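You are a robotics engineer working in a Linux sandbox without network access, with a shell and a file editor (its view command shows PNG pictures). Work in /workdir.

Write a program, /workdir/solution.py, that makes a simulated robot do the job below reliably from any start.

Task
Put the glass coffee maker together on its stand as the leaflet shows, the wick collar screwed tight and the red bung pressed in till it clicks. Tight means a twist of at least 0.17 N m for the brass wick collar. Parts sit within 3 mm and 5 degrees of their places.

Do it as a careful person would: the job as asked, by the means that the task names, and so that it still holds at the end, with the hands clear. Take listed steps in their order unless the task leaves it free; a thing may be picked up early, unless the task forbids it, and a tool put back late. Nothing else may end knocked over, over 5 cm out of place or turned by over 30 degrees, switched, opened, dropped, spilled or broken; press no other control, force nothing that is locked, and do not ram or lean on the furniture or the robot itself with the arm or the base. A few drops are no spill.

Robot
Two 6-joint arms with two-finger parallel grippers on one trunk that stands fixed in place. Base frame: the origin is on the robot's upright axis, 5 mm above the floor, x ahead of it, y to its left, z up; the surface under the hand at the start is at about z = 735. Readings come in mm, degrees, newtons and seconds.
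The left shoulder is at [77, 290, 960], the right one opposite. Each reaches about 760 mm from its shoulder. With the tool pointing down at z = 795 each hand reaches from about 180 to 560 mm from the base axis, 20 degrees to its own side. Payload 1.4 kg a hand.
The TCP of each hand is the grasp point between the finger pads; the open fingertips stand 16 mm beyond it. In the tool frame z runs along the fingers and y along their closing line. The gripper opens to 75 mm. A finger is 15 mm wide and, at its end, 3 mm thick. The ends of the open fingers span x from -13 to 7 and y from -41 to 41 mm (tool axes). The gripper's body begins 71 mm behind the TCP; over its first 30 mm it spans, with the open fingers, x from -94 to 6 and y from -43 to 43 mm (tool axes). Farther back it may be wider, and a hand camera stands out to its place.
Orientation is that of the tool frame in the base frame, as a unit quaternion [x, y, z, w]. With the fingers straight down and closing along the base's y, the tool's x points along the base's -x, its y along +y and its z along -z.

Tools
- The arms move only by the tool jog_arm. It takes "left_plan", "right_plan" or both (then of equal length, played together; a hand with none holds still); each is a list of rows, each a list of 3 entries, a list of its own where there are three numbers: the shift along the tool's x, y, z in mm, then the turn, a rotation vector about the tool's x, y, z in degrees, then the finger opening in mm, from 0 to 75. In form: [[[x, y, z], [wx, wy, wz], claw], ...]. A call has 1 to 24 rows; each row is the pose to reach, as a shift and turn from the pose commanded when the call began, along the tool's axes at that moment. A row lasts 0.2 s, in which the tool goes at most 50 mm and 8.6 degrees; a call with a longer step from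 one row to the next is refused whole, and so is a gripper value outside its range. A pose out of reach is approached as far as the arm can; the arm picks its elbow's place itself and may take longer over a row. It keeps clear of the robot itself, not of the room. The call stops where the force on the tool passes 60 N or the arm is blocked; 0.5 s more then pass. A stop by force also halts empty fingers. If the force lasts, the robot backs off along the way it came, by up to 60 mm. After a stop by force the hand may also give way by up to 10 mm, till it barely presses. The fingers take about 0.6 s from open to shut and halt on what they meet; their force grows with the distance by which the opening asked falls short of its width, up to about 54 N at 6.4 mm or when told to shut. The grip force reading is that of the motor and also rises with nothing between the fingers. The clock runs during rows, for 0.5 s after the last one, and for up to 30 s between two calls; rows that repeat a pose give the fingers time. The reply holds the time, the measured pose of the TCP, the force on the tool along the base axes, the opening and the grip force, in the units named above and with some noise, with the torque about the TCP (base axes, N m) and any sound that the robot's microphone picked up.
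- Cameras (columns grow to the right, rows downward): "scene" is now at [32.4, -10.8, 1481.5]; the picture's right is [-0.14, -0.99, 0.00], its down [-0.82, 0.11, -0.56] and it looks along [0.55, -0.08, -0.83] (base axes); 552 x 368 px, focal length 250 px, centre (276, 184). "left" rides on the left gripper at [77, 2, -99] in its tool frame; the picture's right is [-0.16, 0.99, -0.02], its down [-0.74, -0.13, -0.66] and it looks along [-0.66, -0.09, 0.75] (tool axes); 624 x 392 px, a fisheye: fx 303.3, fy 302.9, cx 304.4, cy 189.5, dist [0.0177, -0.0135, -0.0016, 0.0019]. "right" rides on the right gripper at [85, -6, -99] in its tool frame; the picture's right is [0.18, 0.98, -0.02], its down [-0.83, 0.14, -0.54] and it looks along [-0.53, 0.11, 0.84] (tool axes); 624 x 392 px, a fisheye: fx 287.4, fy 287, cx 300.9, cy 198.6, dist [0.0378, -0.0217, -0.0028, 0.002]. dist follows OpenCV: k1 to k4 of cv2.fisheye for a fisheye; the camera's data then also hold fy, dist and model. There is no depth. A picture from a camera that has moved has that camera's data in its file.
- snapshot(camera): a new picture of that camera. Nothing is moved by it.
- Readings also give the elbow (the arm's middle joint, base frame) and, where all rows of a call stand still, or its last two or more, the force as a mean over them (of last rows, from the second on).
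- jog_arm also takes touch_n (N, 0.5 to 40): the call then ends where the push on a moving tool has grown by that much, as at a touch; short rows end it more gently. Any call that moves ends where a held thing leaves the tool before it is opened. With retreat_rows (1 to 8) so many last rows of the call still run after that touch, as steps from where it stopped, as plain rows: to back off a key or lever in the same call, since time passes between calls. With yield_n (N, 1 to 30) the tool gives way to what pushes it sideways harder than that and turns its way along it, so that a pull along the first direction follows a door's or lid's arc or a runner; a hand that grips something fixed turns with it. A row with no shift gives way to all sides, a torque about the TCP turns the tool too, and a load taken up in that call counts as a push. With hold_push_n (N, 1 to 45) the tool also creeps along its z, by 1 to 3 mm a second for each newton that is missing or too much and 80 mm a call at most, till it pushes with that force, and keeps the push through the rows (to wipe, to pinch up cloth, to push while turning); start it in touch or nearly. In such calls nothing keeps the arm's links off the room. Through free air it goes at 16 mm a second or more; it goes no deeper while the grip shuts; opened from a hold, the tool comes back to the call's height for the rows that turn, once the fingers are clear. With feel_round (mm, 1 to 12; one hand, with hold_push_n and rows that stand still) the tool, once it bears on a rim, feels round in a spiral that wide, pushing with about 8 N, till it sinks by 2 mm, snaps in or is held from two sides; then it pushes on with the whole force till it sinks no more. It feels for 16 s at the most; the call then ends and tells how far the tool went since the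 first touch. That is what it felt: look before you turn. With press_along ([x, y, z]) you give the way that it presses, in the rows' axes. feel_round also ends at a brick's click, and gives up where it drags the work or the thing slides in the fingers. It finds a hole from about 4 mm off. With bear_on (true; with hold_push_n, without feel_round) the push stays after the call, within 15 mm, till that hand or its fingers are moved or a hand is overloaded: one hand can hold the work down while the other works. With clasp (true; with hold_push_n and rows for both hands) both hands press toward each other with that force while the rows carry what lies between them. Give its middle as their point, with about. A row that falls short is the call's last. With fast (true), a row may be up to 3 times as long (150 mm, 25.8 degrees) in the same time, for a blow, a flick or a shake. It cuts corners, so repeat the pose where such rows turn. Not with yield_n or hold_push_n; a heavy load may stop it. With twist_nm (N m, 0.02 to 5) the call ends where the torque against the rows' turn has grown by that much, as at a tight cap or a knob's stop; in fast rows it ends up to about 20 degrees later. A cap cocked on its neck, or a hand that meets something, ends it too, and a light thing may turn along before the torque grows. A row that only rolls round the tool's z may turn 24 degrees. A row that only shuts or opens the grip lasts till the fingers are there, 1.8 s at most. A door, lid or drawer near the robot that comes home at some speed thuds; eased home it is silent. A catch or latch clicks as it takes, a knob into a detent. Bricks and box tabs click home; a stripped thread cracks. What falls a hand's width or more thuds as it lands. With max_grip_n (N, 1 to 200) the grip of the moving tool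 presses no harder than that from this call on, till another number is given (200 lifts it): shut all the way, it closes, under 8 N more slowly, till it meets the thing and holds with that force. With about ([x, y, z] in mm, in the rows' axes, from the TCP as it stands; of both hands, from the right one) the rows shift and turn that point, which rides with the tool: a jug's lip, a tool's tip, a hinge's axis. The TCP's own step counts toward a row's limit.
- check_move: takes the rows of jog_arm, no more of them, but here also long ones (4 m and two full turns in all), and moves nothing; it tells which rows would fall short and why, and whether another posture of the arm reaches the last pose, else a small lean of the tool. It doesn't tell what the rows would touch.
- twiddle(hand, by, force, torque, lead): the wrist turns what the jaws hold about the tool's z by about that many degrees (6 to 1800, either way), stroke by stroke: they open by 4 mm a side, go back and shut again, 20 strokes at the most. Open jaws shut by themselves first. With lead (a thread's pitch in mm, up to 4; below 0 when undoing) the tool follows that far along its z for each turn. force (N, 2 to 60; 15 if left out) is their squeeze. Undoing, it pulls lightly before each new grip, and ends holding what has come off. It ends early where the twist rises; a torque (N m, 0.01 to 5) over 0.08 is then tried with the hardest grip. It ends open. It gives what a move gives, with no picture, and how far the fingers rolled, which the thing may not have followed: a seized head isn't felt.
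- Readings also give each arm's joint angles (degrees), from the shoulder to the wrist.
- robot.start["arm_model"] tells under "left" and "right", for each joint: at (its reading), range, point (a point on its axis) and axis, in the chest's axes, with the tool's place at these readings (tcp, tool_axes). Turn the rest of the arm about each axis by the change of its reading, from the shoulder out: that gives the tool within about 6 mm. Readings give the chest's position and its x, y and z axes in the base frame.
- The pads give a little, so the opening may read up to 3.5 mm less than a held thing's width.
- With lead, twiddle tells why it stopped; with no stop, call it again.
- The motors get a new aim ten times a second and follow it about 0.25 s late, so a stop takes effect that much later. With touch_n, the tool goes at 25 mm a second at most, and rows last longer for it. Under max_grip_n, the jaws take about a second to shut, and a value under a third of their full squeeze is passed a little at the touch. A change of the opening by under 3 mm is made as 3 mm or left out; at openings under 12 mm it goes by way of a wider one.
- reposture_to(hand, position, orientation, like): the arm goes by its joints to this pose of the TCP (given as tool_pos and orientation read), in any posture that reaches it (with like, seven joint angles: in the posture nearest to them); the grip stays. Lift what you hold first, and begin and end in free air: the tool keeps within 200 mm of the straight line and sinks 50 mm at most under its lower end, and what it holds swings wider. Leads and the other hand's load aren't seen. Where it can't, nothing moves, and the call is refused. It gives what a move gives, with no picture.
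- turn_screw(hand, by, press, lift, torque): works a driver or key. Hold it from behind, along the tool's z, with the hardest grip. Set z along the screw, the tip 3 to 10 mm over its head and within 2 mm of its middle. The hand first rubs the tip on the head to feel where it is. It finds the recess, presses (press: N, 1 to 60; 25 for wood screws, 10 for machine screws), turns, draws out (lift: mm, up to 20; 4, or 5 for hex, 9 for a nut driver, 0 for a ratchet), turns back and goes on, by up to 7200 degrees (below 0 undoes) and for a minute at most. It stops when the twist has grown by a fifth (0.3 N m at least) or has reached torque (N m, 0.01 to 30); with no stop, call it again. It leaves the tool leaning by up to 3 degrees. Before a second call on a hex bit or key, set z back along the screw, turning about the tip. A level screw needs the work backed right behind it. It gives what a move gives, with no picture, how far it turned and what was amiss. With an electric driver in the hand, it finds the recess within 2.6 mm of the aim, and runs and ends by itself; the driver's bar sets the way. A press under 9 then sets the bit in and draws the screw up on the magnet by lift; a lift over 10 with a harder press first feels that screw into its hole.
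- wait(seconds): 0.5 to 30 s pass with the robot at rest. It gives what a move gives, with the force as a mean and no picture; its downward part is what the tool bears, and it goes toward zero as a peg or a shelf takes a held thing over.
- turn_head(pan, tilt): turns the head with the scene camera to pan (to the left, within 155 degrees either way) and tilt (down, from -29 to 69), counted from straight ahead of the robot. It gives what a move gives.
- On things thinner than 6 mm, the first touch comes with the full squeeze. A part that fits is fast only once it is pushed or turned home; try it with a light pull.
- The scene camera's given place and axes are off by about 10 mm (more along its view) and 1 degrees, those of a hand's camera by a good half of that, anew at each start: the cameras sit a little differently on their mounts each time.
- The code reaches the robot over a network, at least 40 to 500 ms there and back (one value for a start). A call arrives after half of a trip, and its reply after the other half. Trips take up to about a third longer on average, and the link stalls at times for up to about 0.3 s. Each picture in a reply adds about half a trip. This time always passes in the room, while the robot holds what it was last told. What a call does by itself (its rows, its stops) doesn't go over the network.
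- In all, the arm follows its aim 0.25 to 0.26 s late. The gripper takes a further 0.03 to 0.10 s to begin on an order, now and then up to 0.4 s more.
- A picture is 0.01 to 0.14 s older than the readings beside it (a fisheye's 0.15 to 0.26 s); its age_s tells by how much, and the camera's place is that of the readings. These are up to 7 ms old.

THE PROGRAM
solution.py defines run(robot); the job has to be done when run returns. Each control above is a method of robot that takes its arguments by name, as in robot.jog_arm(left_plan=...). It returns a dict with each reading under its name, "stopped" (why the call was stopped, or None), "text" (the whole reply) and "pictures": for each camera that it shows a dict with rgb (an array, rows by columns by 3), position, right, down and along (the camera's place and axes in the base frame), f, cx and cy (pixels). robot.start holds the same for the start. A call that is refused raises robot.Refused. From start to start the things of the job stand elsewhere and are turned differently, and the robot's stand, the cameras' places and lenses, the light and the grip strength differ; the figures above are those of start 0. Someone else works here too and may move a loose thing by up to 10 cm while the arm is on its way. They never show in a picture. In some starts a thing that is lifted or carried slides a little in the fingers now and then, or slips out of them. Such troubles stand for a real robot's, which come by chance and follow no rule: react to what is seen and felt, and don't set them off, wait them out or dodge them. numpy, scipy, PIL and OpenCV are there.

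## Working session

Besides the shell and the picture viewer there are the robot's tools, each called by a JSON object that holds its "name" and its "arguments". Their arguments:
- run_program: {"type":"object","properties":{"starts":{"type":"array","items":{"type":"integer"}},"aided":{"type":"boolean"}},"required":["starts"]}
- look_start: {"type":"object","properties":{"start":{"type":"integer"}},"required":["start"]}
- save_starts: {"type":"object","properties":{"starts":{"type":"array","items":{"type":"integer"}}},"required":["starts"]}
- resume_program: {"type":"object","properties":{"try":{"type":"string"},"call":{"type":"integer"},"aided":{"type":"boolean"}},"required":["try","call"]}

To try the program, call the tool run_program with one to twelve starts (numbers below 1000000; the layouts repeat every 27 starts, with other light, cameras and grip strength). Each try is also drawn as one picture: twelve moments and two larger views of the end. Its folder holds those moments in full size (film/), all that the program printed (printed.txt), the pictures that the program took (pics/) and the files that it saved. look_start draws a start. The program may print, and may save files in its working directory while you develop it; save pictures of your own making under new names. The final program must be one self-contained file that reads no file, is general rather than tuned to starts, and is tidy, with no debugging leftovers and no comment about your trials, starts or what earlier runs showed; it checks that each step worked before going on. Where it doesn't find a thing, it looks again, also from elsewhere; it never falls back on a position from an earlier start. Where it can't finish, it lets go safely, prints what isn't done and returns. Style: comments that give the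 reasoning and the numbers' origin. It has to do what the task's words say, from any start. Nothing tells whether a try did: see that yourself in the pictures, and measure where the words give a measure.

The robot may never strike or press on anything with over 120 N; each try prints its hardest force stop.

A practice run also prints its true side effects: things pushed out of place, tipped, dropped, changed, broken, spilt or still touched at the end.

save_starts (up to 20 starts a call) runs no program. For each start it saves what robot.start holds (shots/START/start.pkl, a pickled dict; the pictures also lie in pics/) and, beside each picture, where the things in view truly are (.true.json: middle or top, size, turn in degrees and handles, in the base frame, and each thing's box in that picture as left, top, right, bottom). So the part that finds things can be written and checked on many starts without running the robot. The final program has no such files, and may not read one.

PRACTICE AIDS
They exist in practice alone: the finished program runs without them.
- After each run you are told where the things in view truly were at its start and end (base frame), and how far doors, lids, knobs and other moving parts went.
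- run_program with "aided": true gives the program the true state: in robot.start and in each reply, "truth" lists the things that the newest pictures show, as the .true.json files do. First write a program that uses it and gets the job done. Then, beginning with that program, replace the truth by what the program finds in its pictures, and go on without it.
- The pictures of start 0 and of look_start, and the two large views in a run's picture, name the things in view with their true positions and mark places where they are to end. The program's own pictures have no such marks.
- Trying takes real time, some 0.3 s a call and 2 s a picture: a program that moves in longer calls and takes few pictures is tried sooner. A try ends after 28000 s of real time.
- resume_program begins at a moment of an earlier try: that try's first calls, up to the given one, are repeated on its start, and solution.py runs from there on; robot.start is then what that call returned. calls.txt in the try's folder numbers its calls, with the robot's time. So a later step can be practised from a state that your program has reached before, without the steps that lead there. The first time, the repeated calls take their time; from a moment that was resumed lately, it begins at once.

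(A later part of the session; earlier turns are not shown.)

```bash
cd /workdir && cat src/40_shapes.py src/45_parts.py src/50_fit.py src/55_search.py src/60_world.py
```

```text
# ------------------------------------------------------------------- shapes

def circle(radius, height, spacing):
    """Points round a level circle, and their tangents."""
    a = np.linspace(0, 2 * np.pi, max(8, int(2 * np.pi * radius / spacing)), endpoint=False)
    return np.c_[radius * np.cos(a), radius * np.sin(a), np.full_like(a, height)], np.c_[-np.sin(a), np.cos(a), 0 * a]


class Lathe:
    """A part that is round about its z axis, with z = 0 at its foot.

    outline is the closed cross-section as (radius, height), anticlockwise. circles are the creases
    and colour changes that show in a picture, walls the stretches of outline whose silhouette does.
    """

    def __init__(self, outline, circles, walls):
        self.outline, self.circles, self.walls = np.array(outline, float), circles, walls
        self.radius, self.height = self.outline.max(0)
        section = np.zeros((int(4 * self.height) + 241, int(4 * self.radius) + 121), np.uint8)
        mirrored = np.where(self.outline[:, :1] == 0, self.outline - [30, 0], self.outline)
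        cv2.fillPoly(section, [np.round(4 * (mirrored + [0, 30])).astype(np.int32)], 1)
        self.field = (ndimage.distance_transform_edt(1 - section) - ndimage.distance_transform_edt(section)) / 4
        # Points 8 mm apart stand for the part when it is carried past things.
        rings = np.vstack([np.linspace(p, q, int(np.linalg.norm(q - p) / 8) + 1, endpoint=False)
                           for p, q in zip(self.outline[:-1], self.outline[1:])])
        self.surface = np.vstack([circle(r, z, 8)[0] for r, z in rings])

    def distance(self, points):
        """Signed distance to the surface, from a table in quarter millimetres that reaches 30 mm out."""
        row, column = 4 * (points[..., 2] + 30), 4 * np.hypot(points[..., 0], points[..., 1])
        i, j = np.clip(row, 0, self.field.shape[0] - 1), np.minimum(column, self.field.shape[1] - 1)
        return self.field[(i + 0.5).astype(int), (j + 0.5).astype(int)] + np.hypot(row - i, column - j) / 4

    def edges(self, eye, spacing):
        """Points on the lines that an eye at this place may see, and their tangents."""
        points, tangents = [np.zeros((0, 3))], [np.zeros((0, 3))]
        for r, z in self.circles:
            rim, along = circle(r, z, spacing)
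            points.append(rim)
            tangents.append(along)
        for r0, z0, r1, z1 in self.walls:
            # The silhouette of a cone is the line along which its normal is square to the sight line.
            cosine = (r0 + (r1 - r0) / (z1 - z0) * (eye[2] - z0)) / max(np.hypot(eye[0], eye[1]), 1e-6)
            if abs(cosine) < 0.97:
                n = max(1, int(np.hypot(r1 - r0, z1 - z0) / spacing))
                t = (np.arange(n)[:, None] + 0.5) / n
                for a in np.arctan2(eye[1], eye[0]) + np.arccos(cosine) * np.array([1, -1]):
                    foot, head = np.array([r0 * np.cos(a), r0 * np.sin(a), z0]), np.array([r1 * np.cos(a), r1 * np.sin(a), z1])
                    points.append(foot + t * (head - foot))
                    tangents.append(np.tile(unit(head - foot), (n, 1)))
        return np.vstack(points), np.vstack(tangents)


class Upper:
    """A shape of which only the edges above some height count."""

    def __init__(self, shape, level):
        self.shape, self.level, self.height, self.distance = shape, level, shape.height + level, shape.distance

    def edges(self, eye, spacing):
        points, tangents = self.shape.edges(eye, spacing)
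        return points[points[:, 2] >= self.level], tangents[points[:, 2] >= self.level]


def cylinder(radius, height):
    return Lathe([(0, 0), (radius, 0), (radius, height), (0, height)], [], [])


def arc(radius, centre, first, last, count=10):
    """Outline of a ball's belt between two heights."""
    a = np.linspace(np.arcsin((first - centre) / radius), np.arcsin((last - centre) / radius), count)
    return [(radius * np.cos(t), centre + radius * np.sin(t)) for t in a]


def stretches(outline):
    return [(*p, *q) for p, q in zip(outline[:-1], outline[1:])]


def box_distance(points, centre, half, rounding=0.0):
    """Signed distance to an upright box with rounded corners."""
    q = np.abs(points - centre) - half + [rounding, rounding, 0]
    level = np.hypot(*np.maximum(q[..., :2], 0).T).T + np.minimum(q[..., :2].max(-1), 0) - rounding
    return np.hypot(np.maximum(level, 0), np.maximum(q[..., 2], 0)) + np.minimum(np.maximum(level, q[..., 2]), 0)


class Stand:
    """The stand, with its origin on the table under the ring's middle and x toward its post.

    The guide for the burner is a U of low rails that opens toward -x.
    """

    PLATE_TOP = 14.0
    radius, height = 115.0, 90.0
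    ring = Lathe([(29.5, 74.5), (37, 74.5), (37, 84), (30.5, 84)],
                 circles=[(37, 84), (37, 74.5), (30.5, 84), (29.5, 74.5)], walls=[(37, 74.5, 37, 84)])
    post = Lathe([(0, 13), (9, 13), (9, 20), (5.2, 23), (5.2, 86), (0, 90)], circles=[], walls=[(5.2, 25, 5.2, 72)])
    post_place = np.array([53.0, 0.0, 0.0])
    # Straight edges of the half with y > 0: plate's top and foot, rails' top and foot, lead-in.
    lines = np.array([(-97, 0, 13, -97, 40, 13), (-79, 58, 13, 55, 58, 13), (73, 40, 13, 73, 0, 13),
                      (-97, 0, 0, -97, 40, 0), (-79, 58, 0, 55, 58, 0),
                      (-20, 26.4, 19, 25, 26.4, 19), (26.5, 25, 19, 26.5, 0, 19),
                      (-20, 26.4, 13, 25, 26.4, 13), (26.5, 25, 13, 26.5, 0, 13), (-40, 31.5, 19, -24, 27.2, 19)], float)

    def distance(self, points):
        half = np.where([False, True, False], np.abs(points), points)
        return np.min([box_distance(points, [-12, 0, 6.5], [85, 58, 6.5], 18),
                       self.ring.distance(points), self.post.distance(points - self.post_place),
                       box_distance(points, [44, 0, 79], [8, 5, 4.5]),
                       box_distance(half, [5, 30.5, 16], [28, 4.1, 3]), box_distance(half, [-33, 34, 16], [10, 4.5, 3]),
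                       box_distance(points, [30, 0, 16], [3.5, 34, 3])], 0)

    def edges(self, eye, spacing):
        ring, post = self.ring.edges(eye, spacing), self.post.edges(eye - self.post_place, spacing)
        points, tangents = [ring[0], post[0] + self.post_place], [ring[1], post[1]]
        for line in np.vstack([self.lines, self.lines * [1, -1, 1, 1, -1, 1]]):
            count = int(np.linalg.norm(line[3:] - line[:3]) / spacing) + 1
            points.append(line[:3] + (np.arange(count)[:, None] + 0.5) / count * (line[3:] - line[:3]))
            tangents.append(np.tile(unit(line[3:] - line[:3]), (count, 1)))
        return np.vstack(points), np.vstack(tangents)


# All sizes are measured from close pictures of the parts, good to about half a millimetre.
GLOBE_BALL = arc(44.3, 42.5, 13.0, 81.0)
SHAPES = {
    "stand": Stand(),
    "collar": Lathe([(0, 0), (15, 0), (15, 12.5), (11, 14.3), (3.7, 14.5), (3.7, 19.5), (2, 22), (0, 22)],
                    circles=[(15, 0), (15, 12.5), (3.7, 14.5)], walls=[(15, 0, 15, 12.5), (3.7, 14.5, 3.7, 19.5)]),
    "burner": Lathe([(0, 0), (26, 0), (26, 23.2), (19.5, 30), (10, 31), (10, 38), (6.5, 38), (6.5, 25), (0, 25)],
                    circles=[(26, 0), (26, 23.2), (10, 38), (6.5, 38)],
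                    walls=[(26, 0, 26, 23.2), (26, 23.2, 19.5, 30), (10, 31, 10, 38)]),
    "lamp": Lathe([(0, 0), (26, 0), (26, 23.2), (19.5, 30), (15, 30.4), (15, 43), (11, 44.8), (3.7, 45), (3.7, 50), (2, 52.5), (0, 52.5)],
                  circles=[(26, 0), (26, 23.2), (15, 30.5), (15, 43), (3.7, 45)],    # the burner with its collar screwed on
                  walls=[(26, 0, 26, 23.2), (26, 23.2, 19.5, 30), (15, 30.5, 15, 43), (3.7, 45, 3.7, 50)]),
    "bung": Lathe([(7, 0), (15.2, 0), (17.4, 4), (17.4, 14.3), (22, 14.3), (22, 26.7), (8, 26.7), (7, 23)],
                  circles=[(15.2, 0), (22, 14.3), (22, 26.7), (8, 26.7)], walls=[(17.4, 4, 17.4, 14.3), (22, 14.3, 22, 26.7)]),
    "lid": Lathe([(0, 0), (30, 0), (30, 6.6), (38, 6.6), (38, 9.6), (10, 16), (11, 18), (11, 33), (8, 35), (0, 35)],
                 circles=[(30, 0), (38, 6.6), (38, 9.6), (11, 33)], walls=[(11, 18, 11, 33)]),
    "globe": Lathe([(0, 0), (27, 0), (28, 9), (36, 9), (36, 11.3)] + GLOBE_BALL
                   + [(20.5, 93), (21.2, 93), (21.2, 122.3), (20.5, 125), (17.7, 125), (17.7, 85), (0, 85)],
                   circles=[(27, 0), (36, 9), (36, 11.3), (21.2, 93), (21.2, 122.3), (17.7, 125)],
                   walls=[(21.2, 93, 21.2, 122.3)] + stretches(GLOBE_BALL)),
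    "funnel": Lathe([(4.2, 0), (6, 0), (6, 100), (13, 100), (13, 111), (36, 138), (36, 184), (36.7, 184), (36.7, 192),
                     (33, 192), (33, 139), (4.2, 108)],
                    circles=[(6, 0), (13, 100), (36.7, 184), (36.7, 192), (33, 192)],
                    walls=[(36.7, 184, 36.7, 192), (36, 138, 36, 184), (13, 111, 36, 138), (13, 100, 13, 111), (6, 0, 6, 100)]),
    "rod": Lathe([(0, 0), (3.5, 0), (3.5, 24), (11.3, 35), (3.8, 42), (3.8, 77), (6.6, 79), (6.6, 96), (3.7, 97.5), (0, 97.5)],
                 circles=[(3.7, 97.5)], walls=[(5.4, 26, 11.3, 35), (11.3, 35, 3.8, 42), (3.8, 42, 3.8, 77), (6.6, 79, 6.6, 96)]),
}


# ---------------------------------------------------- fitting shapes to edges

# Brightness and two colour differences of the smoothed picture; colour counts for more, because
# shading and reflections change it less.
CHANNELS = np.array([[0.33, 0.34, 0.33], [1.0, -1.0, 0.0], [0.5, 0.5, -1.0]], np.float32)
FAINT_EDGE = 0.012    # change per pixel in these channels that stands clear of the cameras' grain


def visible_edges(view, shape, T, others=()):
    """The shape's edge points that the view can see at pose T, with their tangents (shape's axes)."""
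    eye = apply(inverse(T), view.T[:3, 3])
    points, tangents = shape.edges(eye, max(1.0, np.linalg.norm(eye - [0, 0, shape.height / 2]) / 130))
    seen = view.sees(apply(T, points))
    points, tangents = points[seen], tangents[seen]
    sight = points[:, None] + np.r_[1.5:40:1.5, 40:200:4][:, None] * unit(eye - points)[:, None]
    seen = shape.distance(sight).min(1, initial=1) > -0.45
    sight = apply(T, sight)
    for other, place in others:
        seen &= other.distance(apply(inverse(place), sight)).min(1, initial=1) > 0.3
    hand = OTHER[view.name]
    seen &= ~in_gripper(apply(inverse(view.hands[hand]), sight), view.widths[hand], 1.5).any(1)
    centres, radii = arm_balls(view.models[hand], *view.arms[hand][:2])
    centres, rays = apply(inverse(T), centres) - eye, points - eye
    share = np.clip(rays @ centres.T / (rays ** 2).sum(1, keepdims=True), 0, 1)
    seen &= (np.linalg.norm(share[..., None] * rays[:, None] - centres, axis=-1) > radii).all(1)
    return points[seen], tangents[seen]


def edge_profiles(view, points, tangents, reach):
    """Edge strength across each point, in half pixels out to the reach, and how the point's
    distance across its edge changes per mm that it moves (base axes)."""
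    q = apply(inverse(view.T), points)
    J = view.lens.jacobian(q) @ view.T[:3, :3].T
    along = unit((J @ tangents[..., None])[..., 0])
    across = along[:, ::-1] * [1, -1]
    line = view.lens.project(q)[:, None] + np.arange(-reach - 0.5, reach + 0.6, 0.5)[:, None] * across[:, None]
    colour = sum(sample(view.smooth, line + k * along[:, None]) for k in (-1, 0, 1)) @ CHANNELS.T / 3
    return np.linalg.norm(colour[:, 2:] - colour[:, :-2], axis=-1), (across[:, None] @ J)[:, 0]


def moved(T, step, pivot):
    """T after a shift and a turn about a point, both in its own axes."""
    R = turn(step[3:])
    return T @ pose(step[:3] + pivot - R @ pivot, R)


Fit = namedtuple("Fit", "T share count")    # a pose, the share of the edge points found in place, the number in view


def fit_shape(shape, start, spread, sightings, pivot=(0, 0, 0)):
    """Fit a pose to the edges in one or more views.

    spread is how far the start may be off: shifts and turns (about pivot) in the shape's axes, zero
    for what is known. A sighting is (view, frame, others): the pose is sought in that frame, such
    as the hand that holds the part, and others are the (shape, pose) pairs that may hide it.
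    """
    pivot, spread = np.asarray(pivot, float), np.maximum(np.asarray(spread, float), 1e-4)
    random = np.random.default_rng(0)

    def measure(state, edges, reach):
        profiles, rows = [], []
        for (view, frame, _), (points, tangents) in zip(sightings, edges):
            if len(points):
                T = frame @ moved(start, state, pivot)
                strength, gradient = edge_profiles(view, apply(T, points), tangents @ T[:3, :3].T, reach)
                gradient = gradient @ (frame @ start)[:3, :3]
                profiles.append(strength)
                rows.append(np.c_[gradient, np.radians(np.cross((points - pivot) @ turn(state[3:]).T, gradient))])
        return np.vstack(profiles), np.vstack(rows)

    def find_edges(state):
        edges = [visible_edges(view, shape, frame @ moved(start, state, pivot), others) for view, frame, others in sightings]
        return edges if sum(len(points) for points, _ in edges) >= 12 else None

    state = np.zeros(6)
    # Search: score a cloud of poses by the edges that they would lie on, and narrow it round the best.
    for scale in (1.0, 0.4):
        edges = find_edges(state)
        if edges is None:
            return Fit(start, 0.0, 0)
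        reach = 40 if scale == 1 else 20
        profiles, J = measure(state, edges, reach)
        if len(J) > 500:
            chosen = random.choice(len(J), 500, replace=False)
            profiles, J = profiles[chosen], J[chosen]
        ridges = np.maximum(profiles - 0.7 * ndimage.uniform_filter1d(profiles, 9), 0)
        ridges = ridges / (ridges + FAINT_EDGE)
        cloud = random.normal(size=(2500, 6)) * spread * scale
        cloud[0] = 0
        for blur, jitter in ((3.0, 0.3), (2.0, 0.15), (1.2, 0.07), (0.8, 0.03), (0.8, 0.0)):
            index = np.clip(2 * (cloud @ J.T + reach) + 0.5, 0, 4 * reach).astype(int)
            score = ndimage.gaussian_filter1d(ridges, blur)[np.arange(len(J)), index].mean(1)
            best = cloud[np.argsort(0.002 * (((state + cloud) / spread) ** 2).sum(1) - score)[:40]]
            cloud = np.vstack([best, np.repeat(best, 15, 0) + random.normal(size=(600, 6)) * spread * scale * jitter])
        state = state + best[0]
    # Polish: least squares on the nearest edges, with strays weighted down.
    edges = find_edges(state) or edges
    for tolerance in (1.0, 0.7, 0.5, 0.5):
        profiles, J = measure(state, edges, 2)
        place, height = peak(profiles)
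        miss = 0.5 * place - 2
        found = (np.abs(miss) < 1.6) & (height > FAINT_EDGE)
        weight = found * height / (height + 3 * FAINT_EDGE) / (1 + (miss / tolerance) ** 2) ** 2
        information = J.T @ (J * weight[:, None]) + np.diag(spread ** -2)
        state = state + np.linalg.solve(information, J.T @ (weight * miss) - state / spread ** 2)
    fitting = found & (np.abs(miss) < 0.8)
    return Fit(moved(start, state, pivot), float(fitting.mean()), len(fitting))


# ------------------------------------------------------ searching the table

CELL = 2.0    # mm per cell of the maps of the table
# The circles (radius, height) by which each part is first picked out.
MARKS = {"stand": [(37, 84), (30.5, 84)], "collar": [(15, 0), (15, 12.5)], "burner": [(26, 0), (26, 23.2), (10, 38)],
         "bung": [(22, 14.3), (22, 26.7), (8, 26.7)], "lid": [(38, 6.6), (38, 9.6)],
         "globe": [(44.3, 42.5), (21.2, 93), (21.2, 122.3), (17.7, 125)], "funnel": [(36.7, 199), (36.7, 207), (33, 207)],
         "lamp": [(26, 0), (26, 23.2), (15, 43)]}


class EdgeMaps:
    """The views laid onto level planes. At its own height a level circle is a circle in all of
    them and its edges add up; everything else lands somewhere different for each view."""

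    def __init__(self, views, low, high):
        self.views, self.low, self.layers = views, np.array(low, float), {}
        self.coarse = np.ceil((np.array(high) - low) / (8 * CELL)).astype(int)

    def layer(self, height):
        """Mean edge direction per cell as a complex number at twice its angle, so that its sign drops out."""
        if height not in self.layers:
            x, y = self.low[:, None, None] + CELL * (8 * np.indices(self.coarse) + 3.5)
            total, count, size = 0, 0, tuple(8 * self.coarse[::-1])
            for view in self.views:
                local = apply(inverse(view.T), np.dstack([x, y, np.full_like(x, height)]))
                pixels = cv2.resize(view.lens.project(local).astype(np.float32), size)
                seen = cv2.erode(cv2.remap(view.open.astype(np.float32), pixels, None, cv2.INTER_NEAREST), np.ones((3, 3)))
                colour = cv2.transform(sample(view.smooth, pixels), CHANNELS)
                gradient = cv2.Sobel(colour, -1, 0, 1, scale=0.125) + 1j * cv2.Sobel(colour, -1, 1, 0, scale=0.125)
                doubled = np.einsum("ijk,ijk->ij", gradient, gradient)
                total, count = total + seen * doubled / (np.abs(doubled) + FAINT_EDGE ** 2), count + seen
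            self.layers[height] = total / (count + 0.1 * len(self.views))
        return self.layers[height]

    def score(self, name, foot):
        """How well the part's circles show round each cell, from 0 to 1."""
        total = 0
        for radius, height in MARKS[name]:
            offsets = np.arange(-(radius // CELL) - 3, radius // CELL + 4) * CELL
            place = offsets[:, None] + 1j * offsets
            ring = np.exp(-0.5 * ((np.abs(place) - radius) / 1.2) ** 2)
            kernel = ring * np.exp(2j * np.angle(place)) / ring.sum()
            layer = self.layer(3 * round((foot + height) / 3))
            total = total + cv2.filter2D(layer.real, -1, kernel.real) + cv2.filter2D(layer.imag, -1, kernel.imag)
        return total / len(MARKS[name])

    def peaks(self, name, feet, count):
        """The best (score, position) pairs for a part whose foot is at one of these heights."""
        scores = np.array([self.score(name, foot) for foot in feet])
        best = scores.max(0)
        cells = np.argwhere(best == ndimage.maximum_filter(best, 9))
        cells = cells[np.argsort(-best[tuple(cells.T)])[:count]]
        return [(float(best[i, j]), np.r_[self.low + CELL * np.array([i, j]), feet[scores[:, i, j].argmax()]]) for i, j in cells]


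# --------------------------------------------------------- room and planning

class Trouble(Exception):
    """A step that did not work out."""


STRAY = 100.0    # how far someone else may move a loose thing


@lru_cache(maxsize=None)
def gripper_points(width):
    """Points over the fingers and the gripper's body (tool axes)."""
    points = []
    for z in (14.2, 10, 5, 0, -6, -13.5, -21, -30, -38, -47, -57, -66):
        far = np.interp(z, *FINGER_FAR_EDGE)
        for x in np.linspace(far, 6, int((6 - far) / 9) + 2):
            for y in (np.interp(z, *FINGER_SPLAY), np.interp(z, *FINGER_THICKNESS)):
                points += [(x, width / 2 + y, z), (x, -width / 2 - y, z)]
    body = np.stack(np.meshgrid(np.linspace(-94, 6, 9), np.linspace(-44, 44, 8), [-71, -86, -101]), -1).reshape(-1, 3)
    on_surface = (body[:, 2] == -71) | (np.abs(body[:, 1]) == 44) | (np.abs(body[:, 0] + 44) == 50)
    return np.vstack([points, body[on_surface]])


@lru_cache(maxsize=None)
def gripper_tree(width):
    return cKDTree(gripper_points(width))


def arm_balls(model, T, pivots):
    """Balls (centres, radii) round the camera, its bracket, the wrist and the forearm."""
    camera = model.camera()
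    housing = apply(camera, [0, 0, -10])
    hand = [housing] + [(x, housing[1] * x / 70, -110) for x in (15, 30, 45, 60)] + [(-44, 0, -125), (-44, 0, -160)]
    forearm = np.linspace(pivots[3], pivots[2], 6)
    return np.vstack([apply(T, hand), (pivots[3] + pivots[4]) / 2, forearm]), np.array([16] + [8] * 4 + [38] * 3 + [48] * 6)


class World:
    """Where things are believed to be."""

    def __init__(self):
        # Until the table has been seen, everything below this height counts as taken: the tallest
        # part, the funnel in its rack, stands 207 mm above a table at about 735.
        self.table = 960.0
        self.places = {}       # pose of each part that is not in a hand
        self.loose = set()     # the parts that stand free on the table
        self.slots = {}        # the poses of the funnel and the rod in their rack
        self.fixtures = []     # (shape, pose) of the rack, which only has to be kept clear of
        self.clutter = None    # points seen on other things, such as the leaflet

    def in_rack(self, name):
        return name in self.slots and name in self.places and np.linalg.norm((self.places[name] - self.slots[name])[:2, 3]) < 15

    def obstacles(self, ignore=()):
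        return [(SHAPES[name], T) for name, T in self.places.items() if name not in ignore] + self.fixtures

    def clearance(self, points, radii=0.0, ignore=(), wary=False):
        """Least distance from these balls to anything but the things named; if wary, also to
        wherever a loose part may have been moved."""
        # The trunk and the shoulders, as large as check_move shows the robot to take them.
        room = np.minimum(box_distance(points, [0, 0, 0], [175, 400, 850]), box_distance(np.abs(points), [60, 300, 0], [70, 70, 990], 70))
        if "table" not in ignore:
            room = np.minimum(room, points[:, 2] - self.table)
        if self.clutter is not None:    # a thing may reach 30 mm beyond the features on it
            room = np.minimum(room, self.clutter.query(points, distance_upper_bound=150)[0] - 30)
        for name in self.loose if wary else ():
            aside = np.hypot(*(points - self.places[name][:3, 3])[:, :2].T) - SHAPES[name].radius - STRAY
            room = np.minimum(room, np.maximum(aside, points[:, 2] - self.table - SHAPES[name].height))
        least = (room - radii).min()
        for shape, T in self.obstacles(ignore):
            local = apply(inverse(T), points)
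            rough = np.maximum(np.hypot(local[:, 0], local[:, 1]) - shape.radius, local[:, 2] - shape.height) - radii
            near = rough < least
            if near.any():
                least = min(least, (shape.distance(local[near]) - np.broadcast_to(radii, near.shape)[near]).min())
        return float(least)
```

```bash
cd /workdir && cat dev/h.py dev/full.py dev/kv.py dev/mk.sh dev/x17.py dev/ed.py; wc runs/033_start11/dbg.txt; cat runs/033_start11/printed.txt | tail -20
```

```text
# dev harness appended after src: recording
import pickle,time
np.set_printoptions(precision=2,suppress=True,linewidth=200)
def tpose(t): return pose(t['centre'][:2]+[t['foot_top_z'][0]],turn([0,0,t['yaw']+90]))@pose([12.1,0,0]) if 'stand' in t['name'] else pose(t['centre'][:2]+[t['foot_top_z'][0]])
class Spy:
    def __init__(s,robot): s.robot=robot;s.start=robot.start;s.Refused=robot.Refused;s.n=0;s.truth={};s.log=[];s.fresh=[];s.note(robot.start)
    def note(s,r):
        for t in r.get('truth') or []: s.truth[t['name'].split()[-1]]=t
    def __getattr__(s,name):
        def f(**k):
            r=getattr(s.robot,name)(**k);s.n+=1;s.note(r)
            if name=='snapshot': s.last=r['pictures'][k['camera']];s.fresh=[t['name'].split()[-1] for t in r.get('truth') or []]
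            s.log.append((name,k,{a:b for a,b in r.items() if a not in('pictures','text')}))
            extra={a:b for a,b in r.items() if not a.startswith(('left_','right_','chest','head','text','truth','pictures','time_s','stopped in','stops so far','taken')) and 'joints allow' not in a and b is not None}
            if extra: log('   !',s.n,extra)
            return r
        return f
LOG=open('dbg.txt','w');KEEP=[]
def log(*a): print(*a,file=LOG,flush=True)
def nameof(sh): return next((n for n,s in SHAPES.items() if s is sh),None) or '^'+nameof(sh.shape)
_fit=fit_shape;QUIET=[False]
def fit_shape(shape,start,spread,sightings,pivot=(0,0,0)):
    f=_fit(shape,start,spread,sightings,pivot)
    if not QUIET[0]:
        log('     fit %-8s'%nameof(shape),[getattr(s[0],'no',-1) for s in sightings],'d',(apply(f.T,pivot)-apply(start,pivot)).round(1),'rot',turn_of(f.T[:3,:3]@start[:3,:3].T).round(1),'share %.2f n %d'%(f.share,f.count))
        KEEP.append(('fit',nameof(shape),getattr(shape,'level',None),start,spread,pivot,f.T,[(getattr(v,'no',-1),fr,[(n,T) for s,T in o for n in SHAPES if SHAPES[n] is s]) for v,fr,o in sightings]))
    return f
_look=Rig.look
def look(s,h):
    v=_look(s,h);v.no=s.robot.n
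    KEEP.append(('view',v.no,h,dict(s.robot.last,rgb=cv2.imencode('.jpg',s.robot.last['rgb'][...,::-1],[cv2.IMWRITE_JPEG_QUALITY,98,cv2.IMWRITE_JPEG_SAMPLING_FACTOR,cv2.IMWRITE_JPEG_SAMPLING_FACTOR_444])[1]),v.joints,v.widths,v.loads));return v
Rig.look=look
def trace(cls,*names):
    for n in names:
        def mk(f,n):
            def g(s,*a,**k):
                r=getattr(s,'rig',s);log(f'{r.robot.n} {r.reply["time_s"]:.0f}s >{n}',*[x.round(1) if isinstance(x,np.ndarray) and x.ndim==1 else x for x in a if not(isinstance(x,(list,np.ndarray)) and np.ndim(x)!=1) and not (isinstance(x,list) and x and isinstance(x[0],View))])
                return f(s,*a,**k)
            return g
        if hasattr(cls,n): setattr(cls,n,mk(getattr(cls,n),n))
trace(Handler,'pick','put','release','bring','fetch','line_up','lower');trace(Sight,'search','watch')
def say(r,h,tag=''):
    T=r.tool(h);p=r.reply
    log(f"{r.robot.n} {p['time_s']:6.1f} {tag:10s} p",T[:3,3].round(1),'z',(T[:3,2]*57.3).round(1),'yaw %.1f'%hand_yaw(T),'F',p[h+'_force'],'M',p[h+'_wrist_torque'],'w',p[h+'_width'],p[h+'_grasp_force'],*(('held',r.held(h)[:3,3].round(1)) if h in r.loads else ()))
def tell(r,*names):
    for n in names:
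        t=r.robot.truth.get(n)
        if t: log('      truth',n,'' if n in r.robot.fresh else '(old)',t['centre'],'yaw',t['yaw'],'tilt',t['tilt'],t['foot_top_z'])
def state(r):
    w=r.world
    return dict(start=r.first,err={h:r.models[h].error for h in HANDS},rig={k:getattr(r,k) for k in 'motors aim aim_unsure play drag bias opening loads span heard barred'.split()},reply={k:v for k,v in r.reply.items() if k!='pictures'},
      table=w.table,slots=w.slots,places=w.places,loose=w.loose,fixtures=[(s.radius,s.height,T) for s,T in w.fixtures],clutter=None if w.clutter is None else np.array(w.clutter.data),truth=r.robot.truth,n=r.robot.n)
def mark(r,tag): pickle.dump(state(r),open(f'state_{tag}.pkl','wb'));log('== mark',tag,'call',r.robot.n);log('   time',r.reply['time_s'])
def restore(robot,path):
    d=pickle.load(open(path,'rb'));w=World();r=Rig(type('R0',(),dict(start=d['start'])),w);r.robot=robot;r.first=d['start'];r.reply=d['reply']
    for h in HANDS: r.models[h].error[:]=d['err'][h]
    for k,v in d['rig'].items(): setattr(r,k,v)
    w.table,w.places,w.loose=d['table'],d['places'],d['loose'];w.fixtures=[(cylinder(a,b),T) for a,b,T in d['fixtures']];w.clutter=None if d['clutter'] is None else cKDTree(d['clutter'])
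    w.slots=d.get('slots') or {n:w.places[n] for n in RACK_POSTS if n in w.places}
    robot.truth=d['truth'];robot.n=d['n'];return r
def begin(robot,path=None):
    spy=Spy(robot)
    if path: r=restore(spy,path)
    else: r=Rig(spy,World());r.first=robot.start
    return r
def finish(r): pickle.dump((r.first,{h:r.models[h].error for h in HANDS},KEEP,r.robot.log),open('keep.pkl','wb'))
trace(Job,'workplace','start_collar','run_down','lift_lamp','take_body','wrench','place_lamp','slide_lamp','assemble','press_bung','lay_aside','recover')
trace(Handler,'insert','enter','is_home','close_on','set_down','stopover');trace(Sight,'review','check','measure_grip','refresh','tour')
Berth.__repr__=lambda s:str(s.position.round(1))
import traceback
def after(cls,n,f):
    g=getattr(cls,n)
    def k(s,*a,**kw):
        out=g(s,*a,**kw);f(s,out,*a,**kw);return out
    setattr(cls,n,k)
def tr(r,n):
    t=r.robot.truth.get('burner' if n=='lamp' else n);return '' if not t else f"| true {t['centre'][:2]} foot {t['foot_top_z'][0]} tilt {t['tilt']}"
def rel(r):
    t=r.robot.truth;return wrap(t['collar']['yaw']-t['burner']['yaw']) if 'collar' in t and 'burner' in t else ''
after(Job,'twist',lambda s,t,h:log('   twist %.3f'%t))
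def _fo(s,ok,h,poses,pace,force=(0,0,0),*a,**k):
    if all(s.opening[x]==0 for x in HANDS) and s.width(OTHER[h])>40: log('     w yaw %.1f'%hand_yaw(s.tool(h)),'M',s.reply[h+'_wrist_torque'][2],s.reply[OTHER[h]+'_wrist_torque'][2],'lag6 %.1f'%(s.aim[h]-s.motors[h])[5],'rel',rel(s))
    elif s.opening[h]==27: log('     p',np.round(force[2]),s.tool(h)[:3,3].round(1),s.reply[h+'_force'],list(k),tr(s,'bung'))
after(Rig,'follow',_fo)
def _ea(s,o,h,T,rows=2):
    if rows>2: n,g=s.loads[h];log('   ease in',n,(s.held(h)[:3,3]-(T@g)[:3,3]).round(1),tr(s,n))
after(Rig,'ease',_ea)
after(Handler,'close_on',lambda s,o,h,n,*a,**k:log('   closed',o,s.rig.width(h),tr(s.rig,n),*(('rel',rel(s.rig),tr(s.rig,'collar')) if n=='lamp' else ())))
after(Sight,'measure_grip',lambda s,o,h:log('   grip',o,s.rig.held(h)[:3,3].round(1),'lean %.1f'%lean(s.rig.held(h)),tr(s.rig,s.rig.loads[h][0])))
after(Handler,'is_home',lambda s,o,n,h:log('   home',o,tr(s.rig,n)))
_ad=Rig.adapt
def _adapt(s,h):
    m=s.models[h];lag=m.chain(s.motors[h])[0][:3,3]-m.chain(s.aim[h]-s.drag[h])[0][:3,3]
    if lag[2]>5 or np.hypot(*lag[:2])>7: log('   LAG',h,lag.round(1),s.aim_unsure[h],list(s.loads))
    return _ad(s,h)
Rig.adapt=_adapt
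def job_of(robot,path=None):
    r=begin(robot,path);j=Job.__new__(Job);j.rig,j.world=r,r.world;j.sight=Sight(r);j.handler=Handler(r,j.sight);return j
def go(robot,path=None,first=0,last=99,pre=None):
    j=job_of(robot,path);r=j.rig;cnt=[0]
    def wrapped(step):
        def f():
            try: step()
            except Exception as e:
                log('TROUBLE',r.robot.n,repr(e),' < '.join(f.name for f in traceback.extract_tb(e.__traceback__)[::-1] if len(f.name)>1));tell(r,*r.robot.fresh);cnt[0]+=1;mark(r,f'trouble{cnt[0]}');raise
        return f
    try:
        if pre: pre(j)
        for k,(text,step) in enumerate(j.steps()):
            if first<=k<=last:
                QUIET[0]=k==0
                if not j.attempt(text,wrapped(step)): log('FAILED',text);break
                mark(r,f'step{k}')
                if k==0: log({n:T[:3,3].round(1).tolist() for n,T in r.world.places.items()});tell(r,*r.robot.truth)
        j.attempt('clear',wrapped(j.withdraw))
    finally: finish(r)
exec(open('/workdir/dev/vw.py').read())
def pic(p): return p if p['rgb'].ndim==3 else dict(p,rgb=cv2.imdecode(p['rgb'],1)[...,::-1])
def keep(run):
    first,E,K,L=pickle.load(open(f'runs/{run}/keep.pkl','rb'));M={h:ArmModel(first,h) for h in HANDS}
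    for h in HANDS: M[h].error[:]=E[h]
    V={k[1]:View(k[2],pic(k[3]),M,k[4],k[5],k[6]) for k in K if k[0]=='view'}
    return M,V,[k for k in K if k[0]=='fit'],L
def keep2(run,nos):
    first,E,K,L=pickle.load(open(f'runs/{run}/keep.pkl','rb'));M={h:ArmModel(first,h) for h in HANDS}
    for h in HANDS: M[h].error[:]=E[h]
    V={k[1]:View(k[2],pic(k[3]),M,k[4],k[5],k[6]) for k in K if k[0]=='view' and k[1] in nos}
    return M,V,[k for k in K if k[0]=='fit'],L
def showfits(run,sel=None,out='v/a.png',cols=4,size=380,half=None,dots=True):
    M,V,F,L=keep(run);ims=[]
    for i,f in enumerate(F):
        if sel is not None and i not in sel and i-len(F) not in sel: continue
        _,n,level,start,spread,pivot,T,S=f;sh=SHAPES[n.strip('^')];sh2=Upper(sh,level) if level else sh
        if level: sh2.radius=sh.radius
        for no,fr,o in S:
            if no in V: ims.append(lab(overlay(V[no],[(sh2,fr@T)],half,[(SHAPES[a],b) for a,b in o],size,dots),f'{i} {n} v{no}'))
    grid(ims,cols,out)
def rig_of(path):
    d=pickle.load(open(path,'rb'));w=World();r=Rig(type('R0',(),dict(start=d['start'])),w);r.reply=d['reply']
    for h in HANDS: r.models[h].error[:]=d['err'][h]
    for k,v in d['rig'].items(): setattr(r,k,v)
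    w.table,w.places,w.loose=d['table'],d['places'],d['loose'];w.fixtures=[(cylinder(a,b),T) for a,b,T in d['fixtures']];w.clutter=None if d['clutter'] is None else cKDTree(d['clutter'])
    S=Sight(r);return r,S,Handler(r,S)
if __name__=='__main__' and len(sys.argv)>1: showfits(sys.argv[1],[int(a) for a in sys.argv[2:]] or None)
#!/bin/sh
cd /workdir; cat src/[1-8]*.py src/90_job.py dev/h.py dev/full.py "$1" > solution.py; python3 -m py_compile solution.py
def run(robot): go(robot)
def edit(p,*pairs):
    p='/workdir/'+p;s=open(p).read()
    for a,b in zip(pairs[::2],pairs[1::2]):
        assert s.count(a)==1,(p,a,s.count(a));s=s.replace(a,b)
    open(p,'w').write(s)
def cut(p,a,b,new):
    p='/workdir/'+p;s=open(p).read();i=s.index(a);j=s.index(b,i) if b else len(s);open(p,'w').write(s[:i]+new+s[j:])
  242  2952 16296 runs/033_start11/dbg.txt
Screwing the wick collar tight: the lamp slipped out of the left hand
Screwing the wick collar tight: the lamp slipped out of the left hand
Screwing the wick collar tight: cannot find the lamp again
Screwing the wick collar tight: cannot find the lamp again
Screwing the wick collar tight: cannot find the lamp again
```

```bash
cd /workdir && grep -v "^ *LAG\|fit " runs/033_start11/dbg.txt | cut -c1-200 | tail -130
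```

```text
72 118s >start_collar
72 118s >workplace burner
72 118s >fetch burner [390.  180.  740.3]
72 118s >pick burner Plan(score=32.0, hand='left', pitch=25)
74 155s >review left [413.6 156.7 748.2]
78 158s >close_on left burner -52.03221002603418
   closed True 51.0 | true [429.0, 154.0] foot 736.0 tilt 0
87 174s >measure_grip left
   grip True [412.5 155.  766.5] lean 0.1 | true [426.0, 155.0] foot 769.0 tilt 1
89 176s >put left [390.  180.  734.3]
89 176s >bring left [390.  180.  740.3]
91 184s >measure_grip left
   grip True [366.1 189.4 788.5] lean 0.2 | true [378.0, 188.0] foot 791.0 tilt 1
93 186s >review left [390.  180.  734.3]
97 190s >set_down left [390.  180.  740.3] -19.95663101887777
100 198s >release left
106 210s >fetch collar [389.8 180.6 768.5]
106 210s >stopover collar [389.8 180.6 768.5] <function Handler.fetch.<locals>.<lambda> at 0x7fad7dd1d260>
106 210s >pick collar Plan(score=25.837861650177967, hand='left', pitch=15)
108 220s >review left [514.3 178.7 745.3]
112 224s >check globe right
112 224s >watch right
112 224s >search globe
113 229s >watch left 4 (5, 15, 25) (200, 260) ('stand', 'bung', 'funnel', 'lid', 'collar', 'globe', 'rod', 'burner')
127 258s >stopover collar [389.8 180.6 768.5] <function Handler.fetch.<locals>.<lambda> at 0x7fad7dd1c720>
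127 258s >pick collar Plan(score=32.5, hand='left', pitch=15)
129 267s >review left [514.3 178.7 745.3]
133 270s >close_on left collar -14.935090968497706
   closed True 29.1 | true [530.0, 177.0] foot 736.0 tilt 0
142 286s >measure_grip left
   grip True [512.1 181.8 763.6] lean 0.4 | true [527.0, 179.0] foot 766.0 tilt 1
144 287s >stopover collar [389.8 180.6 768.5] <function Handler.fetch.<locals>.<lambda> at 0x7fad807a3d80>
144 287s >put left [330.  120.  734.3]
144 287s >bring left [330.  120.  740.3]
146 296s >measure_grip left
   grip True [319.8 126.5 795.1] lean 0.4 | true [334.0, 124.0] foot 796.0 tilt 0
148 297s >review left [330.  120.  734.3]
152 301s >set_down left [330.  120.  740.3] -33.65579971935216
155 310s >release left
161 322s >pick collar Plan(score=34.0, hand='left', pitch=0)
163 329s >review left [330.5 119.3 746. ]
167 332s >close_on left collar -33.70333211588035
   closed True 28.8 | true [346.0, 119.0] foot 736.0 tilt 1
176 347s >measure_grip left
   grip True [331.1 121.  767.5] lean 0.8 | true [346.0, 120.0] foot 769.0 tilt 0
178 348s >insert left
178 348s >bring left [389.8 180.6 768.5]
179 355s >measure_grip left
   grip True [389.1 180.4 793.6] lean 0.3 | true [404.0, 177.0] foot 796.0 tilt 1
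181 356s >review left [389.8 180.6 768.5]
185 360s >enter left -19.865939009019968
186 364s >watch right
192 376s >line_up left -19.865939009019968 3.0
   ease in collar [-0.2 -0.   0.5] | true [404.0, 179.0] foot 771.0 tilt 1
203 398s >lower left -19.865939009019968
207 403s >run_down left 1150.0
214 424s >close_on left lamp 85.75378498646103
   closed True 28.8 | true [404.0, 179.0] foot 736.0 tilt 0 rel 170.0 | true [404.0, 179.0] foot 770.0 tilt 0
226 456s >close_on left lamp 85.90912893498309
   closed True 29.1 | true [400.0, 179.0] foot 736.0 tilt 0 rel -42.0 | true [400.0, 179.0] foot 769.0 tilt 0
238 489s >close_on left lamp 85.76903049212137
   closed True 28.8 | true [397.0, 178.0] foot 736.0 tilt 0 rel 107.0 | true [397.0, 178.0] foot 769.0 tilt 0
250 521s >close_on left lamp 85.35050450936855
   closed True 28.8 | true [394.0, 177.0] foot 736.0 tilt 0 rel -105.0 | true [394.0, 177.0] foot 768.0 tilt 0
262 554s >close_on left lamp 85.09208271113422
   closed True 28.8 | true [388.0, 179.0] foot 736.0 tilt 0 rel 43.0 | true [388.0, 179.0] foot 767.0 tilt 0
273 582s >close_on left lamp -20.84856841478972
   closed True 29.1 | true [386.0, 179.0] foot 736.0 tilt 0 rel -80.0 | true [386.0, 179.0] foot 766.0 tilt 0
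277 588s >lift_lamp
   ! 278 {'stopped': 'stopped in row 5 (left hand): the held thing left the tool; the commanded pose is now the measured one'}
TROUBLE 278 Dropped('the lamp slipped out of the left hand') feel_loads < jog < follow < move < rise < lift_lamp < screw_collar
      truth stand  [492.0, 55.0, 781.0] yaw -80.0 tilt 0 [736.0, 826.0]
      truth burner  [381.0, 178.0, 755.0] yaw -120.0 tilt 0 [736.0, 774.0]
      truth globe  [523.0, 343.0, 799.0] yaw -101.0 tilt 0 [736.0, 861.0]
      truth funnel  [575.0, -273.0, 847.0] yaw -84.0 tilt 0 [751.0, 943.0]
      truth rod  [566.0, -184.0, 802.0] yaw -84.0 tilt 0 [753.0, 851.0]
      truth lid  [365.0, -148.0, 754.0] yaw -121.0 tilt 0 [736.0, 771.0]
      truth collar  [381.0, 178.0, 777.0] yaw 161.0 tilt 0 [766.0, 788.0]
      truth bung  [328.0, 192.0, 750.0] yaw -67.0 tilt 0 [736.0, 763.0]
      truth leaflet  [713.0, 292.0, 869.0] yaw -90.0 tilt 0 [736.0, 1001.0]
== mark trouble1 call 278
   time 590.9
278 591s >recover the lamp slipped out of the left hand
280 594s >refresh
285 602s >lift_lamp
285 602s >workplace lamp
285 602s >fetch lamp [410.  220.  740.3]
285 602s >pick lamp Plan(score=32.0, hand='left', pitch=50)
287 610s >review left [370.9 181.4 774.3]
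291 614s >close_on left lamp -50.84629067179031
   closed True 29.1 | true [382.0, 179.0] foot 736.0 tilt 0 rel -80.0 | true [382.0, 179.0] foot 766.0 tilt 0
300 629s >measure_grip left
   grip True [364.6 179.7 767.5] lean 0.4 | true [379.0, 178.0] foot 768.0 tilt 1
302 631s >put left [410.  220.  734.3]
302 631s >bring left [410.  220.  740.3]
   ! 303 {'stopped': 'stopped in row 5 (left hand): the held thing left the tool; the commanded pose is now the measured one'}
TROUBLE 303 Dropped('the lamp slipped out of the left hand') feel_loads < jog < travel < bring < put < workplace < lift_lamp < screw_collar
      truth stand  [492.0, 55.0, 781.0] yaw -80.0 tilt 0 [736.0, 826.0]
      truth burner  [493.0, 285.0, 764.0] yaw -39.0 tilt 92 [727.0, 802.0]
      truth globe  [524.0, 346.0, 799.0] yaw -100.0 tilt 0 [736.0, 861.0]
      truth funnel  [575.0, -273.0, 847.0] yaw -84.0 tilt 0 [751.0, 943.0]
      truth rod  [566.0, -184.0, 802.0] yaw -84.0 tilt 0 [753.0, 851.0]
      truth lid  [365.0, -148.0, 754.0] yaw -121.0 tilt 0 [736.0, 771.0]
      truth collar  [479.0, 268.0, 764.0] yaw 136.0 tilt 92 [742.0, 785.0]
      truth bung  [328.0, 192.0, 750.0] yaw -67.0 tilt 0 [736.0, 763.0]
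      truth leaflet  [713.0, 292.0, 869.0] yaw -90.0 tilt 0 [736.0, 1001.0]
== mark trouble2 call 303
   time 634.7
303 635s >recover the lamp slipped out of the left hand
305 638s >refresh
310 645s >check lamp
310 645s >watch left
317 660s >search lamp
317 660s >watch left 4 (5, 15, 25) (200, 260) ('stand', 'bung', 'funnel', 'lid', 'globe', 'rod', 'lamp')
329 682s >tour
386 776s >recover cannot find the lamp again
386 776s >refresh
390 780s >check lamp
390 780s >watch left
396 794s >search lamp
396 794s >watch left 4 (5, 15, 25) (200, 260) ('stand', 'bung', 'funnel', 'lid', 'globe', 'rod', 'lamp')
408 815s >tour
477 931s >recover cannot find the lamp again
477 931s >refresh
481 935s >check lamp
481 935s >watch left
487 948s >search lamp
487 948s >watch left 4 (5, 15, 25) (200, 260) ('stand', 'bung', 'funnel', 'lid', 'globe', 'rod', 'lamp')
499 969s >tour
FAILED Screwing the wick collar tight
```

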